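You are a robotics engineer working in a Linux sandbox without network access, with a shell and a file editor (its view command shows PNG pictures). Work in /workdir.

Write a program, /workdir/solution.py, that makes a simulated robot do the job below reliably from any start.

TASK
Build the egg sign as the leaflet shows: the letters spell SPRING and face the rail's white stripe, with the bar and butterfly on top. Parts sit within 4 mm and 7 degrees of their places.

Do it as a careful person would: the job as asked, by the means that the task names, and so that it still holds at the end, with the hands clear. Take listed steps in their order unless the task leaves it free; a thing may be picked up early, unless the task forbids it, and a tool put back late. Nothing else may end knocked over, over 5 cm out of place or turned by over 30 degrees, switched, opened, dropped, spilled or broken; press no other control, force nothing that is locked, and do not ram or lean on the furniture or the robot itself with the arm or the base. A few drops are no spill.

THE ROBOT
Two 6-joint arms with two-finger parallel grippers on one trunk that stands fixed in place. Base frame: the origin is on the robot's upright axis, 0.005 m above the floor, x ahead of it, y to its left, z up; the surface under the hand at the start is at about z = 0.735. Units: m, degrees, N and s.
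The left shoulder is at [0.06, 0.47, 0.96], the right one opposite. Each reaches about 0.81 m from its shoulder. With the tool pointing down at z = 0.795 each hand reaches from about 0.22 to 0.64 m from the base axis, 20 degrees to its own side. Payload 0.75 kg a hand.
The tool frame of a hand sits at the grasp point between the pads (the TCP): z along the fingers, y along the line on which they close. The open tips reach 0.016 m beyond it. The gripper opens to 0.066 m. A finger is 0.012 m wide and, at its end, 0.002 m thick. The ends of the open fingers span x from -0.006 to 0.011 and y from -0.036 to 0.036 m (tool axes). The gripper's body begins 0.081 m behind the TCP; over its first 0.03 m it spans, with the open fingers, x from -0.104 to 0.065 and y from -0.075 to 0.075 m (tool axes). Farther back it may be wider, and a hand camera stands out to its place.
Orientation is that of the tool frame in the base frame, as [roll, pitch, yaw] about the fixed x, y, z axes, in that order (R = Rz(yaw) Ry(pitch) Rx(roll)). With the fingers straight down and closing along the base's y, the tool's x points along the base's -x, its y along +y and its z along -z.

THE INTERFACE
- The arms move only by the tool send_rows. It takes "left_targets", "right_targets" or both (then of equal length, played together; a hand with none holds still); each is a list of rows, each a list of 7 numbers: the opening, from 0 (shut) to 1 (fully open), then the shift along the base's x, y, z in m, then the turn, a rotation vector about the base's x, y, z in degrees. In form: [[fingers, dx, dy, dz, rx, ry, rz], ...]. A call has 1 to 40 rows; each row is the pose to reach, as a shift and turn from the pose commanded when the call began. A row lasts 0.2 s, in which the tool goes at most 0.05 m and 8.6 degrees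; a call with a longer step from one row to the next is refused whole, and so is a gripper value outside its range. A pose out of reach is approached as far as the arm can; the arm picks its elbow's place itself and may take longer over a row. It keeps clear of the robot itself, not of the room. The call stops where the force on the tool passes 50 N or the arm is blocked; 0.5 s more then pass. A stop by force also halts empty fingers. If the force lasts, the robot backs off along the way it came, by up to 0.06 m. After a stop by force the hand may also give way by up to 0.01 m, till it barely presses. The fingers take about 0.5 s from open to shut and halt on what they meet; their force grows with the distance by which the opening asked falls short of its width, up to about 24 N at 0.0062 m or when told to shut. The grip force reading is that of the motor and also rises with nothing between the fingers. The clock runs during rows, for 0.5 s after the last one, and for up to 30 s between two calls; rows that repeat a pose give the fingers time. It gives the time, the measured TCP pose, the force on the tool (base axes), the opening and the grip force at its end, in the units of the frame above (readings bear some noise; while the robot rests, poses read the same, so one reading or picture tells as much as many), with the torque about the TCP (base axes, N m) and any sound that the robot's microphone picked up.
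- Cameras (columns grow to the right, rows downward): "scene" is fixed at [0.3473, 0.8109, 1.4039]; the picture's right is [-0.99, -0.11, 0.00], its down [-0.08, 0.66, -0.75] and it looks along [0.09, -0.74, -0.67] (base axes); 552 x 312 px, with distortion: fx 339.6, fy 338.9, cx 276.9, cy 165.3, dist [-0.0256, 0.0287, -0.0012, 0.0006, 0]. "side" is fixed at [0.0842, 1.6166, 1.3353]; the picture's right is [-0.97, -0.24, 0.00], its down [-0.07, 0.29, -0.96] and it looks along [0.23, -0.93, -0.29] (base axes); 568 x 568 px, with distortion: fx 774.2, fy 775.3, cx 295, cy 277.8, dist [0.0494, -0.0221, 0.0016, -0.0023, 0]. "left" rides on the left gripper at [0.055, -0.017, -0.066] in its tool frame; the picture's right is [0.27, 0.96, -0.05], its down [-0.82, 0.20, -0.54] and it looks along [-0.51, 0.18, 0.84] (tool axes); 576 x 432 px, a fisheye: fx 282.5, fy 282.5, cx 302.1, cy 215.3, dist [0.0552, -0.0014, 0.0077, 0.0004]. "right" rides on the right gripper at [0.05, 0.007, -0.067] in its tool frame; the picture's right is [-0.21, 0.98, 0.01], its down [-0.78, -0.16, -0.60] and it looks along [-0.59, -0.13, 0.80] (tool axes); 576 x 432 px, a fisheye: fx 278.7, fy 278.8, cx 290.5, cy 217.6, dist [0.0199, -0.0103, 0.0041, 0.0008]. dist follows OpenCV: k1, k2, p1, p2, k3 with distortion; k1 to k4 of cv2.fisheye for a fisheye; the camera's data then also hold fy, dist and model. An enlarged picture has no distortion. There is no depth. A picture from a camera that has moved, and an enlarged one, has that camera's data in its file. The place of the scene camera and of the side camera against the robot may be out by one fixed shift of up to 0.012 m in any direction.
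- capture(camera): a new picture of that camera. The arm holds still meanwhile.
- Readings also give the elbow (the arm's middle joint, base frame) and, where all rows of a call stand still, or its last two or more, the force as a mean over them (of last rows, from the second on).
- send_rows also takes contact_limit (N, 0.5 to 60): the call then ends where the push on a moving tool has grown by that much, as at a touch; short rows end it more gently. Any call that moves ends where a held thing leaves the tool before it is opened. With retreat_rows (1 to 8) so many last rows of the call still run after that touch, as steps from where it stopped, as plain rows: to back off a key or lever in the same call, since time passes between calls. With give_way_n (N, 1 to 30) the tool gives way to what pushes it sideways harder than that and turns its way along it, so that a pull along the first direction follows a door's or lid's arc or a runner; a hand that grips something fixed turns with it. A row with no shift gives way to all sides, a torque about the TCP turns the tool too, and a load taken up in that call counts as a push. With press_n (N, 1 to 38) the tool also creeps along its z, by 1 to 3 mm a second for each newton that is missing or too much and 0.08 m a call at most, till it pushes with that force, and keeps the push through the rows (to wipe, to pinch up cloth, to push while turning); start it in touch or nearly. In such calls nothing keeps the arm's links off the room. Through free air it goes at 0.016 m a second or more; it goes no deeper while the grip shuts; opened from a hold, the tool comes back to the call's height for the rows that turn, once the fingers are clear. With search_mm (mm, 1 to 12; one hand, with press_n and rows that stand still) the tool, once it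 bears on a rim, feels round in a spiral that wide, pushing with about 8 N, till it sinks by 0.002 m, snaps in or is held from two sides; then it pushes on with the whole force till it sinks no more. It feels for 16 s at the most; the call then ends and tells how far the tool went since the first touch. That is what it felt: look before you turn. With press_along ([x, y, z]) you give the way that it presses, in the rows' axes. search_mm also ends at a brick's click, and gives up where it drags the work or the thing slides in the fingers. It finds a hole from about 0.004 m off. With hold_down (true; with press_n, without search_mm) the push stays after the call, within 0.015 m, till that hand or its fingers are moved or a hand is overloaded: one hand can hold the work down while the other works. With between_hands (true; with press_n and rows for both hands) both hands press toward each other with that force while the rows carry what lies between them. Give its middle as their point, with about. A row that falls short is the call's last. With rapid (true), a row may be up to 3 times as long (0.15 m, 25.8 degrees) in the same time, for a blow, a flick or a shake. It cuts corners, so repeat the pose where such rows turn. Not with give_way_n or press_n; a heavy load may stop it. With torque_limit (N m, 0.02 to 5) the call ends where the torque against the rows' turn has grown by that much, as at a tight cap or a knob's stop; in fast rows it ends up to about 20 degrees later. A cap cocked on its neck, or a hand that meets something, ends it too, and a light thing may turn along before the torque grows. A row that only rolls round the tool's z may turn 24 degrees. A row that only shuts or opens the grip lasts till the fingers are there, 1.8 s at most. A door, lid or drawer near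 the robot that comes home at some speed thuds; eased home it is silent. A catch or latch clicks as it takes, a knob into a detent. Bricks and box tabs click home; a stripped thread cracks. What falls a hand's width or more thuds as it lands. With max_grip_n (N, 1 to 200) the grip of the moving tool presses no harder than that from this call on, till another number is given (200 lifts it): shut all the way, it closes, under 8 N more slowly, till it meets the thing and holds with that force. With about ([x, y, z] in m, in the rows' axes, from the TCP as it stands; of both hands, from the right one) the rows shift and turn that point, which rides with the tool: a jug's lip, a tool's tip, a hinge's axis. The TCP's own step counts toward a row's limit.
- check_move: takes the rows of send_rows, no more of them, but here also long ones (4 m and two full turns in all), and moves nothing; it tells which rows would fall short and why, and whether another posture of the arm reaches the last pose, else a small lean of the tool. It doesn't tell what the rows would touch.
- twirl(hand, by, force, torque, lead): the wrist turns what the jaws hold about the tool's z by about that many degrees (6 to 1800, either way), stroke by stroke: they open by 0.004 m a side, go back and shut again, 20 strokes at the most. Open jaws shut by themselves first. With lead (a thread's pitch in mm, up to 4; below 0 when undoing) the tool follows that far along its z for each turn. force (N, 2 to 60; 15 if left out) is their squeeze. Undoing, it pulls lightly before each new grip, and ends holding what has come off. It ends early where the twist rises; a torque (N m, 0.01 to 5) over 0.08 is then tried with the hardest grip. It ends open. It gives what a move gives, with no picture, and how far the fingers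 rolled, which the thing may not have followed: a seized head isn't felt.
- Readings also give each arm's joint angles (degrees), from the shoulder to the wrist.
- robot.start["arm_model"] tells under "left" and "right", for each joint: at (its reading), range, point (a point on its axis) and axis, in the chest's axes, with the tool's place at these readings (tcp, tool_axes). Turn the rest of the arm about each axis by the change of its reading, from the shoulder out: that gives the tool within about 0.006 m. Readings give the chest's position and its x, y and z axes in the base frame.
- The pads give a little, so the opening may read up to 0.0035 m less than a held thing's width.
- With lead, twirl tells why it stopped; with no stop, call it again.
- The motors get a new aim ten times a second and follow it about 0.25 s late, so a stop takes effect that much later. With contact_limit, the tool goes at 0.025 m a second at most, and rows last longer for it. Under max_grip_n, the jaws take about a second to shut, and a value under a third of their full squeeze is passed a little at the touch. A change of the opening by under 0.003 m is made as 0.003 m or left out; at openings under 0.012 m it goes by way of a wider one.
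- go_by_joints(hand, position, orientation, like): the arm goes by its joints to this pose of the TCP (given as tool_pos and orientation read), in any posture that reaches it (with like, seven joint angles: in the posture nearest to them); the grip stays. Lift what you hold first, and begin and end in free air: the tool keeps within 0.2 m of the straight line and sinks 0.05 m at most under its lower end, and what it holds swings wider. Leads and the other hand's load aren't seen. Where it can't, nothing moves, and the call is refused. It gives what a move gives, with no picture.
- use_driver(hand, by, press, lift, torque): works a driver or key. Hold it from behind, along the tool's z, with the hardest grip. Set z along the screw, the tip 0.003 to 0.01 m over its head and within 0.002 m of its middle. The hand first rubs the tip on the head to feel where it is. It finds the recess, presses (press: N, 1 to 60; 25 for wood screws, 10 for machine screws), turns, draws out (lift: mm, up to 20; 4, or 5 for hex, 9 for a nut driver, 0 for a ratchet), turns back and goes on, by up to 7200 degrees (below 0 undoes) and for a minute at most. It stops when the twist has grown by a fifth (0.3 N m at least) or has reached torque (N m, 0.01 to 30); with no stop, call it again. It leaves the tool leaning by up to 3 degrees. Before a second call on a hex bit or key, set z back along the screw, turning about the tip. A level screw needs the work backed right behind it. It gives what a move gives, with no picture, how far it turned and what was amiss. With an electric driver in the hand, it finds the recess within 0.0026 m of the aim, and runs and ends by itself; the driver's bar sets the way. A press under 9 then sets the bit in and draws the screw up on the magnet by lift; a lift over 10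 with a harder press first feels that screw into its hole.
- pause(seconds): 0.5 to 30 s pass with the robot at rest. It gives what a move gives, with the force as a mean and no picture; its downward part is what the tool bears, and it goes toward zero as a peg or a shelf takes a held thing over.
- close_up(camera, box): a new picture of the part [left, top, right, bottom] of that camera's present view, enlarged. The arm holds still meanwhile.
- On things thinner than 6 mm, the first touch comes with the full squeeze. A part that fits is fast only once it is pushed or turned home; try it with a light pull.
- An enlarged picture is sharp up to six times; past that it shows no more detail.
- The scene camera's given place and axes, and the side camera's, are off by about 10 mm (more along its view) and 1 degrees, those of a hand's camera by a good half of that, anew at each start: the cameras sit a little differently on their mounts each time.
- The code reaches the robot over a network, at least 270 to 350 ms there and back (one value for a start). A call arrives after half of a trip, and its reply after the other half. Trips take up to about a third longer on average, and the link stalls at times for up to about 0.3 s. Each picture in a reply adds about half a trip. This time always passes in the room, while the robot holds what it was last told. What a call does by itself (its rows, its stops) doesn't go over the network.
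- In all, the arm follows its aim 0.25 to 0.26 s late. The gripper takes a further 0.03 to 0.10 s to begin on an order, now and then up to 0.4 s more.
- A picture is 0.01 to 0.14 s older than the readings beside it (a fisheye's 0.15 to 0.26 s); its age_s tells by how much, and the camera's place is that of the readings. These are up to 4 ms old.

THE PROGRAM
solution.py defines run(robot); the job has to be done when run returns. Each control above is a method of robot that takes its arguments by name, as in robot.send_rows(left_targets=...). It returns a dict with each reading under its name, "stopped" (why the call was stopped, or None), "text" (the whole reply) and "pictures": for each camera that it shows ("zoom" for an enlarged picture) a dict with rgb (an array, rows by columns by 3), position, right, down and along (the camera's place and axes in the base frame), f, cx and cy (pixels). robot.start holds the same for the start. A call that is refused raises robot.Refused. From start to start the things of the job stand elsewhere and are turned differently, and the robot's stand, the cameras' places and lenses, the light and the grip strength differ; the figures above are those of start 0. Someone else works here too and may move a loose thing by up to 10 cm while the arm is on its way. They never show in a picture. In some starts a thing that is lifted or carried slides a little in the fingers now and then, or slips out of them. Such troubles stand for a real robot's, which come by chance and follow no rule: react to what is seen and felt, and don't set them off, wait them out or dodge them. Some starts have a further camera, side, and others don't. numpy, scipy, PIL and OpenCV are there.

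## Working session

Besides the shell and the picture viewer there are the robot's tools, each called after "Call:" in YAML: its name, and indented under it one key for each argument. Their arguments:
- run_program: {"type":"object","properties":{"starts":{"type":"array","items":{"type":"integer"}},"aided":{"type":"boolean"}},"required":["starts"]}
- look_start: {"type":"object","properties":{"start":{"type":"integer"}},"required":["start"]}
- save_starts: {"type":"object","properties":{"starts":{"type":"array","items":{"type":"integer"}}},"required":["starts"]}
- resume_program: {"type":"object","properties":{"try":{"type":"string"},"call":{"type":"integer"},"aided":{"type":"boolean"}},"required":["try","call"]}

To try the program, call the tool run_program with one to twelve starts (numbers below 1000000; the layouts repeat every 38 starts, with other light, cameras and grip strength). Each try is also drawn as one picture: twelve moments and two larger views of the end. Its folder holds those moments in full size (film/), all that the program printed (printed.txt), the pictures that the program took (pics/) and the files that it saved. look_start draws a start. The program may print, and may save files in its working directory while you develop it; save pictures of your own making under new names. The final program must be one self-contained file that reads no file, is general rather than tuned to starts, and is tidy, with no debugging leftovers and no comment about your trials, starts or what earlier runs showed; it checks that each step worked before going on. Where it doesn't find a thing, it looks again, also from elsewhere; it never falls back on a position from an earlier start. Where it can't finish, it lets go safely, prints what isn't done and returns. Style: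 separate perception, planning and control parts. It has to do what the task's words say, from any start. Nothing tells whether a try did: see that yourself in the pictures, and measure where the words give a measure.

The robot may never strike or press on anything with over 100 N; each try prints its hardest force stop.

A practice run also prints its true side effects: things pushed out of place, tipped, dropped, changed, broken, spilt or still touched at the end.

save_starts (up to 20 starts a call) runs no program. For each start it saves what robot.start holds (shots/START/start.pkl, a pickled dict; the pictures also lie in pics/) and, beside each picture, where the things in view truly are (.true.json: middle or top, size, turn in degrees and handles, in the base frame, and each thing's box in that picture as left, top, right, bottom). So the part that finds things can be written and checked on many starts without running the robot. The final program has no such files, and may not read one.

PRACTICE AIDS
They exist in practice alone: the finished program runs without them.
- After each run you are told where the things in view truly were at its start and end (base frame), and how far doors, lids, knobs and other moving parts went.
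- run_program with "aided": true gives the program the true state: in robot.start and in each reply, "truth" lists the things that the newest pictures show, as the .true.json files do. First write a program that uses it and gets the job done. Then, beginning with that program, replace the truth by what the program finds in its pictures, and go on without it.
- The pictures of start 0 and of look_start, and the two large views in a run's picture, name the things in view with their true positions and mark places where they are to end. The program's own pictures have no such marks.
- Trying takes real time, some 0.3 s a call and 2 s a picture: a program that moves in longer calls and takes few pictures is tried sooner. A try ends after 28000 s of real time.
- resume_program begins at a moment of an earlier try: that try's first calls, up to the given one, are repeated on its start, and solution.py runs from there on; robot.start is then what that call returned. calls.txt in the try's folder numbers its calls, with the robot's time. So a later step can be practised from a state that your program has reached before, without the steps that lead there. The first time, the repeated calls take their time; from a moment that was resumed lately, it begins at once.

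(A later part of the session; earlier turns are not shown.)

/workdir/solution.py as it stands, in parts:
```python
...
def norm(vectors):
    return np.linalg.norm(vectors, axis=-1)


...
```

View /workdir/dev/m.png

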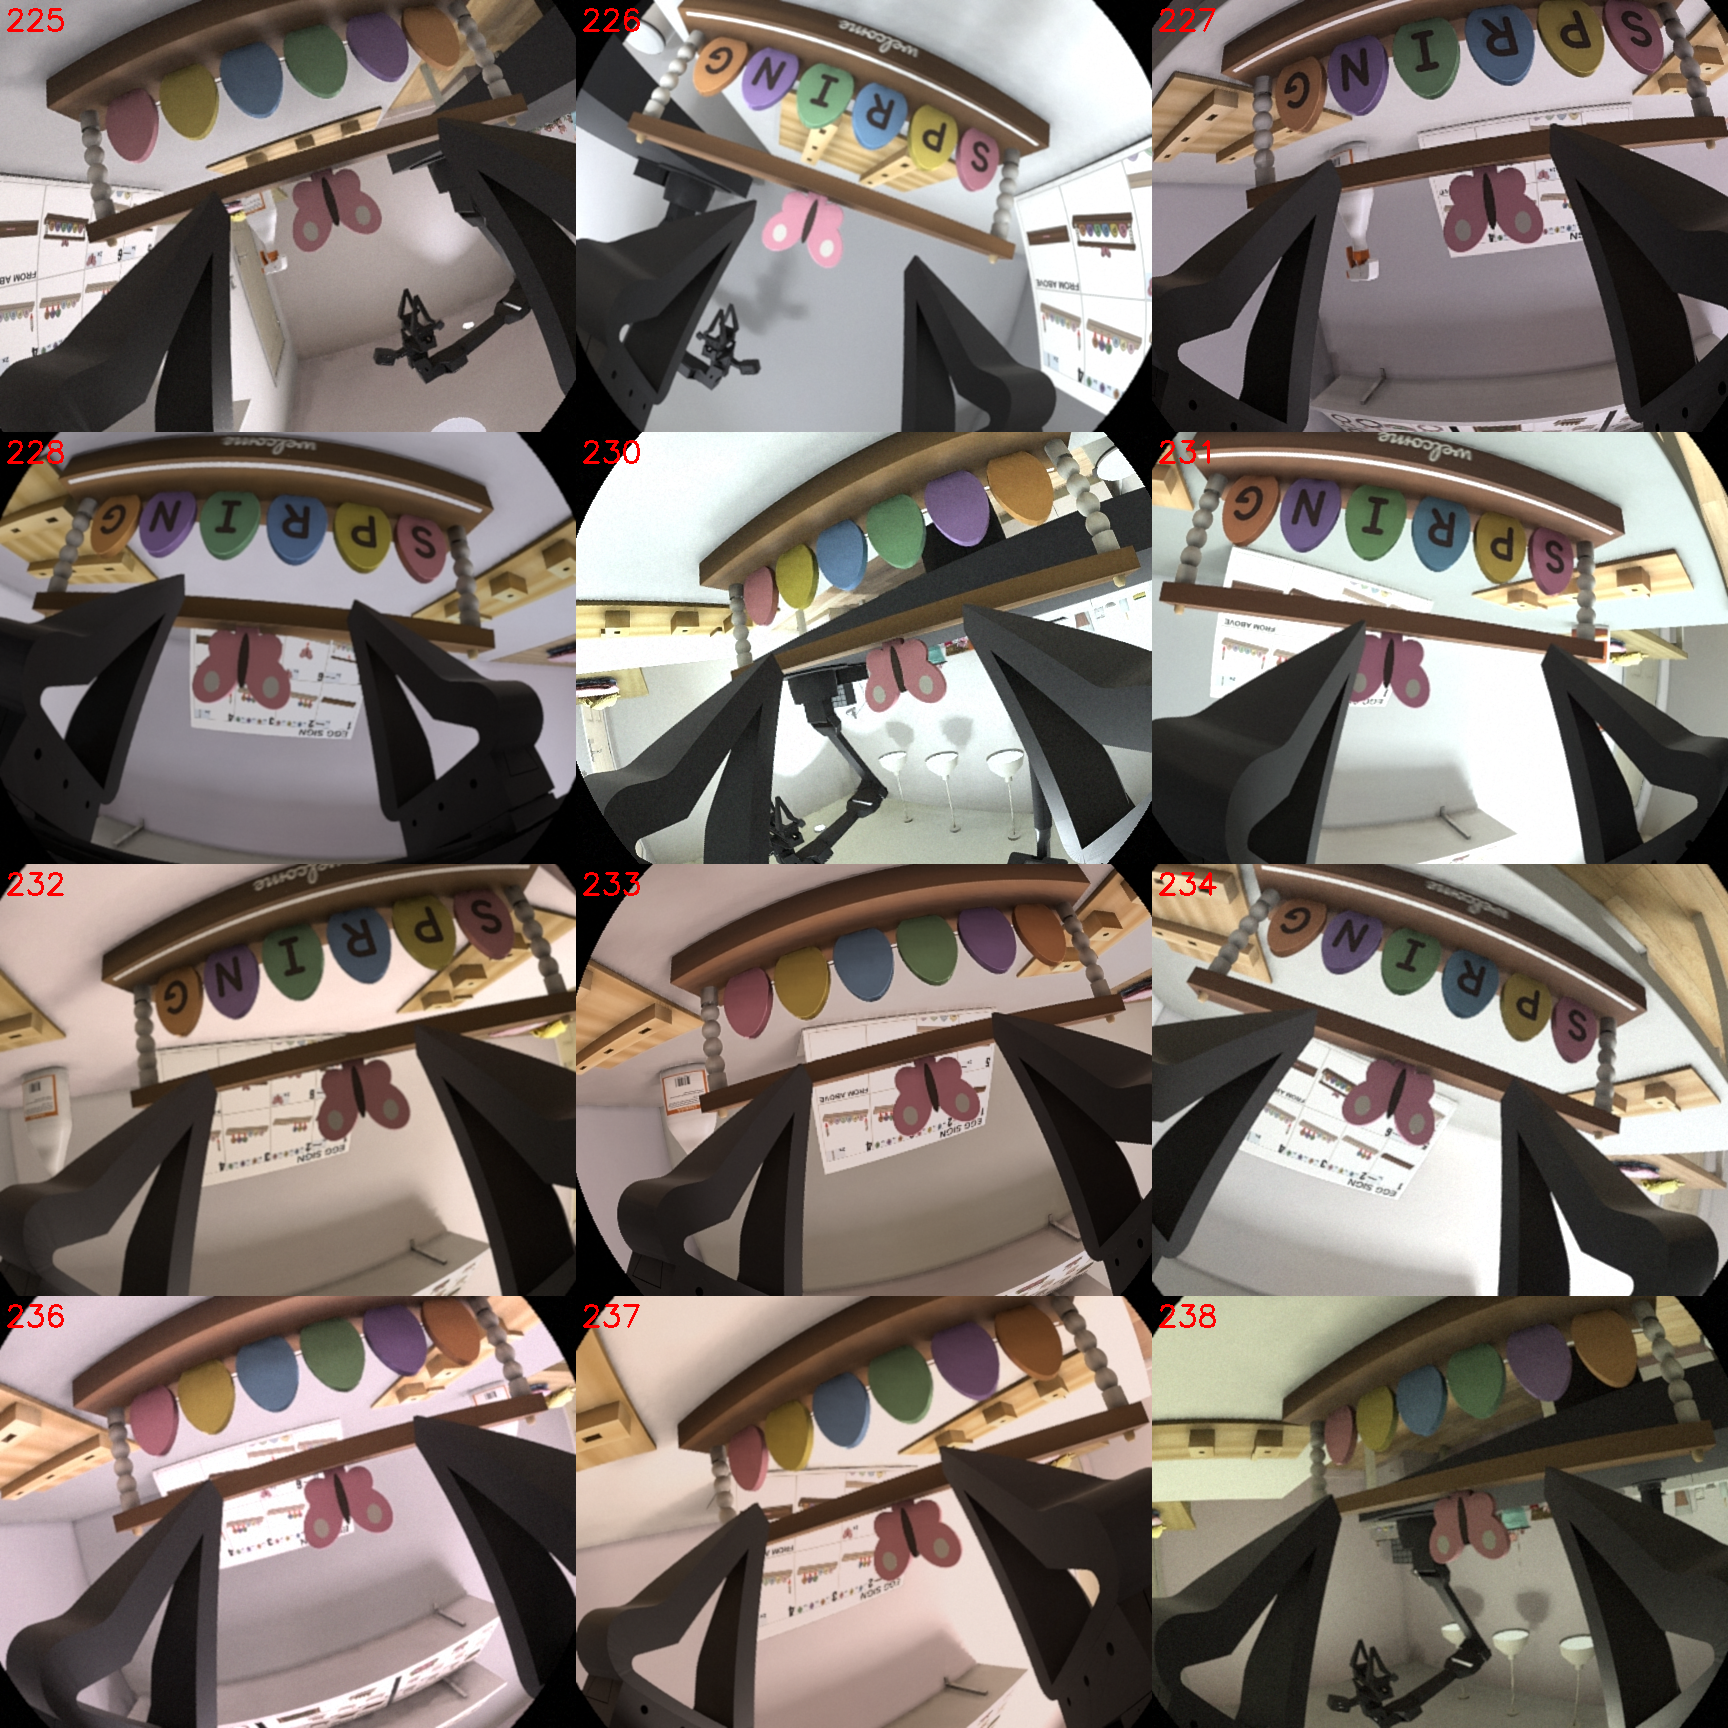

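```bash
cd /workdir && for d in runs/032_* runs/035_*; do echo "$d: $(cmp -s $d/solution.py solution.py && echo same-program) | $(tr '\n' '|' < $d/printed.txt | cut -c1-300)"; done; python dev/unused.py solution.py; grep -nE "open\(|pickle|truth|imwrite|imread|np\.load|\blog\(" solution.py; grep -nE "^(import|from) " solution.py; sed -n 1,40p solution.py
```

```text
runs/032_start206: same-program | The egg sign is built.|
runs/032_start207: same-program | Setback: the bar did not find its way in.|The egg sign is built.|
runs/032_start208: same-program | The egg sign is built.|
runs/032_start209: same-program | The egg sign is built.|
runs/032_start210: same-program | The egg sign is built.|
runs/032_start211: same-program | The egg sign is built.|
runs/032_start212: same-program | Setback: the right arm was stopped: stopped in row 9 (right hand): the held thing left the tool; the commanded pose is now the measured one.|Setback: lost sight of the rail.|Setback: the right arm was stopped: stopped in row 10 (right hand): the held thing left the tool; the commanded pose is now th
runs/032_start213: same-program | The egg sign is built.|
runs/032_start217: same-program | The egg sign is built.|
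runs/032_start229: same-program | The egg sign is built.|
runs/032_start235: same-program | The egg sign is built.|
runs/032_start239: same-program | Setback: lost sight of the rail.|The egg sign is built.|
runs/035_start225: same-program | The egg sign is built.|
runs/035_start226: same-program | The egg sign is built.|
runs/035_start227: same-program | Setback: the bar or its seat has moved.|The egg sign is built.|
runs/035_start228: same-program | The egg sign is built.|
runs/035_start230: same-program | Setback: the views of the left camera do not agree.|The egg sign is built.|
runs/035_start231: same-program | The egg sign is built.|
runs/035_start232: same-program | The egg sign is built.|
runs/035_start233: same-program | The egg sign is built.|
runs/035_start234: same-program | The egg sign is built.|
runs/035_start236: same-program | The egg sign is built.|
runs/035_start237: same-program | The egg sign is built.|
runs/035_start238: same-program | Setback: lost sight of the rail.|The egg sign is built.|
858:# Each paint: log(red / green), log(blue / green), how far its hue may be off, and its least and most
885:    logs = np.log(colours + 0.02)
1353:    odd = norm(np.log((view.image + 0.02) / (table + 0.02))) / 0.2
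11:import collections
12:import functools
13:import itertools
14:from dataclasses import dataclass, replace
16:import cv2
17:import numpy as np
18:from scipy import ndimage
19:from scipy.optimize import linear_sum_assignment
20:from scipy.spatial import ConvexHull
21:from scipy.spatial.distance import cdist
22:from scipy.spatial.transform import Rotation
"""Builds the egg sign: six letter eggs and two spindles in the rail, then the bar and the butterfly.

The file has five parts:
  geometry    poses and the shapes of the kit and of the hand
  control     the arms: kinematics, friction compensation, moves
  perception  fits the shapes to the edges in the pictures, which also calibrates the arms
  planning    grasps, viewpoints and where to slide the work so that it can be reached
  task        the steps of the leaflet, each one checked by looking
Lengths are in metres and angles in radians.
"""
import collections
import functools
import itertools
from dataclasses import dataclass, replace

import cv2
import numpy as np
from scipy import ndimage
from scipy.optimize import linear_sum_assignment
from scipy.spatial import ConvexHull
from scipy.spatial.distance import cdist
from scipy.spatial.transform import Rotation

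MM = 0.001
DEG = np.pi / 180
X, Y, Z = np.eye(3)


class Trouble(Exception):
    """A step did not work."""


# ====================================================================== geometry: poses

def pose(rotation=None, position=(0, 0, 0)):
    result = np.eye(4)
    if rotation is not None:
        result[:3, :3] = rotation
    result[:3, 3] = position
    return result
```

```bash
cd /workdir && grep -nE "^(HOLE_X|SLOT|EGG_SLOT|PITCH)[A-Z_]* *=|^[A-Z_, ]*HOLE_X[A-Z_, ]*=" solution.py; cat runs/032_start212/printed.txt | cut -c1-130; cat > /tmp/chk.py <<'E'
import numpy as np
# rail, bar, butterfly, 2 spindles, 6 eggs: x y z (mm) yaw
D={225:"429 -11 744 -179;429 -12 846 0;429 -12 870 1;576 -10 798 0;282 -13 798 0;540 -10 776 180;495 -11 776 -180;451 -11 776 180;407 -12 776 -178;362 -12 776 180;318 -12 776 -178",
226:"439 7 753 174;440 7 853 174;439 7 877 -6;584 -9 806 0;295 23 806 0;548 -5 784 173;505 0 784 173;461 5 784 173;418 10 784 175;374 15 784 173;330 19 784 173",
227:"394 -21 748 -98;395 -21 858 82;395 -21 884 82;371 -178 806 0;417 137 806 0;411 97 782 -99;404 50 782 -99;398 3 782 -99;391 -45 782 -99;383 -92 782 -99;377 -140 782 -99",
228:"321 42 749 -95;322 42 864 -94;322 42 891 -95;335 208 809 0;308 -123 809 0;332 167 785 -95;328 117 785 -95;324 68 785 -95;320 17 785 -95;315 -33 785 -95;311 -82 785 -95",
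232:"400 -9 748 -62;401 -9 852 118;401 -8 877 117;470 -142 803 0;330 124 803 0;347 92 781 -60;369 52 781 -63;390 12 781 -63;410 -28 781 -62;431 -69 781 -63;452 -109 781 -63",
236:"345 -74 746 99;346 -75 861 99;346 -76 889 99;319 90 807 0;372 -239 807 0;366 -199 782 99;357 -149 782 98;349 -99 782 99;341 -49 782 99;333 0 782 99;326 50 782 99",
238:"356 -23 761 -112;356 -23 861 -112;356 -23 885 69;410 111 814 0;303 -158 814 0;396 78 792 -110;380 37 792 -112;364 -3 792 -113;348 -43 792 -112;332 -84 792 -113;316 -124 792 -113",
230:"346 -35 751 -106;346 -35 861 74;346 -35 887 74;302 -188 809 0;389 117 809 0;379 80 785 -106;366 34 785 -106;353 -12 785 -107;339 -58 785 -107;326 -104 785 -106;313 -150 785 -107",
231:"365 15 747 -70;365 15 857 110;365 15 883 110;311 165 805 0;419 -135 805 0;324 128 781 -71;340 83 781 -71;356 38 781 -71;373 -7 781 -70;389 -52 781 -70;405 -97 781 -71",
233:"412 -42 758 98;413 -42 865 -82;413 -42 889 98;433 -194 814 0;392 110 814 0;428 -156 791 97;422 -110 791 97;416 -64 791 97;409 -19 791 97;403 27 791 97;396 73 791 97",
234:"389 25 743 -79;390 24 844 101;390 25 867 101;362 167 796 0;416 -117 796 0;369 132 774 -78;377 90 774 -79;385 47 774 -79;393 4 774 -78;401 -39 774 -79;410 -82 774 -79",
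237:"406 -19 748 139;405 -19 855 -40;406 -19 880 140;523 -119 804 0;289 81 804 0;494 -94 781 139;459 -64 781 139;423 -34 781 139;388 -4 781 140;353 26 781 139;318 56 781 139"}
for k,v in D.items():
    a=np.array([[float(t) for t in r.split()] for r in v.split(';')]); r=a[0]; t=np.radians(r[3])
    R=np.array([[np.cos(t),np.sin(t)],[-np.sin(t),np.cos(t)]]); p=(a[1:,:2]-r[:2])@R.T; z=a[1:,2]-r[2]
    h=abs(p[2,0]-p[3,0])/2; pitch=h*0.3015
    want=np.c_[[0,0,np.sign(p[2,0])*h,np.sign(p[3,0])*h,*((np.arange(6)-2.5)*pitch)],np.zeros(10)]
    d=a[1:,3]-r[3]
    print(k,'xy err %.1f mm'%np.linalg.norm(p-want,axis=1).max(),'egg yaw %d'%np.abs((d[4:]+180)%360-180).max(),'bar/fly yaw %d'%np.abs((d[:2]+90)%180-90).max(),'heights at common scale',(z[[0,1,2,3,4]]*155/h).round(1),'egg z spread',np.ptp(z[4:]))
E
python /tmp/chk.py
```

```text
170:SLOT_XS = (np.arange(6) - 2.5) * 47.0
171:SLOT_SIZE = (17.2, 8.2)
172:HOLE_X = 156.0
Setback: the right arm was stopped: stopped in row 9 (right hand): the held thing left the tool; the commanded pose is now the mea
Setback: lost sight of the rail.
Setback: the right arm was stopped: stopped in row 10 (right hand): the held thing left the tool; the commanded pose is now the me
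Setback: lost sight of the rail.
Setback: the right arm was stopped: stopped in row 8 (right hand): the held thing left the tool; the commanded pose is now the mea
Setback: lost sight of the rail.
The egg sign is built.
225 xy err 1.6 mm egg yaw 1 bar/fly yaw 1 heights at common scale [107.5 132.9  56.9  56.9  33.7] egg z spread 0.0
226 xy err 1.2 mm egg yaw 1 bar/fly yaw 0 heights at common scale [106.6 132.2  56.5  56.5  33.1] egg z spread 0.0
227 xy err 1.1 mm egg yaw 1 bar/fly yaw 0 heights at common scale [107.1 132.4  56.5  56.5  33.1] egg z spread 0.0
228 xy err 1.5 mm egg yaw 0 bar/fly yaw 1 heights at common scale [107.3 132.6  56.   56.   33.6] egg z spread 0.0
232 xy err 1.4 mm egg yaw 2 bar/fly yaw 1 heights at common scale [107.3 133.   56.7  56.7  34. ] egg z spread 0.0
236 xy err 2.2 mm egg yaw 1 bar/fly yaw 0 heights at common scale [107.  133.   56.7  56.7  33.5] egg z spread 0.0
238 xy err 1.5 mm egg yaw 2 bar/fly yaw 1 heights at common scale [107.1 132.8  56.8  56.8  33.2] egg z spread 0.0
230 xy err 0.8 mm egg yaw 1 bar/fly yaw 0 heights at common scale [107.5 132.9  56.7  56.7  33.2] egg z spread 0.0
231 xy err 1.4 mm egg yaw 1 bar/fly yaw 0 heights at common scale [106.9 132.2  56.4  56.4  33.1] egg z spread 0.0
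233 xy err 1.4 mm egg yaw 1 bar/fly yaw 0 heights at common scale [108.1 132.4  56.6  56.6  33.3] egg z spread 0.0
234 xy err 1.4 mm egg yaw 1 bar/fly yaw 0 heights at common scale [108.3 133.   56.8  56.8  33.2] egg z spread 0.0
237 xy err 1.3 mm egg yaw 1 bar/fly yaw 1 heights at common scale [107.8 132.9  56.4  56.4  33.2] egg z spread 0.0
```

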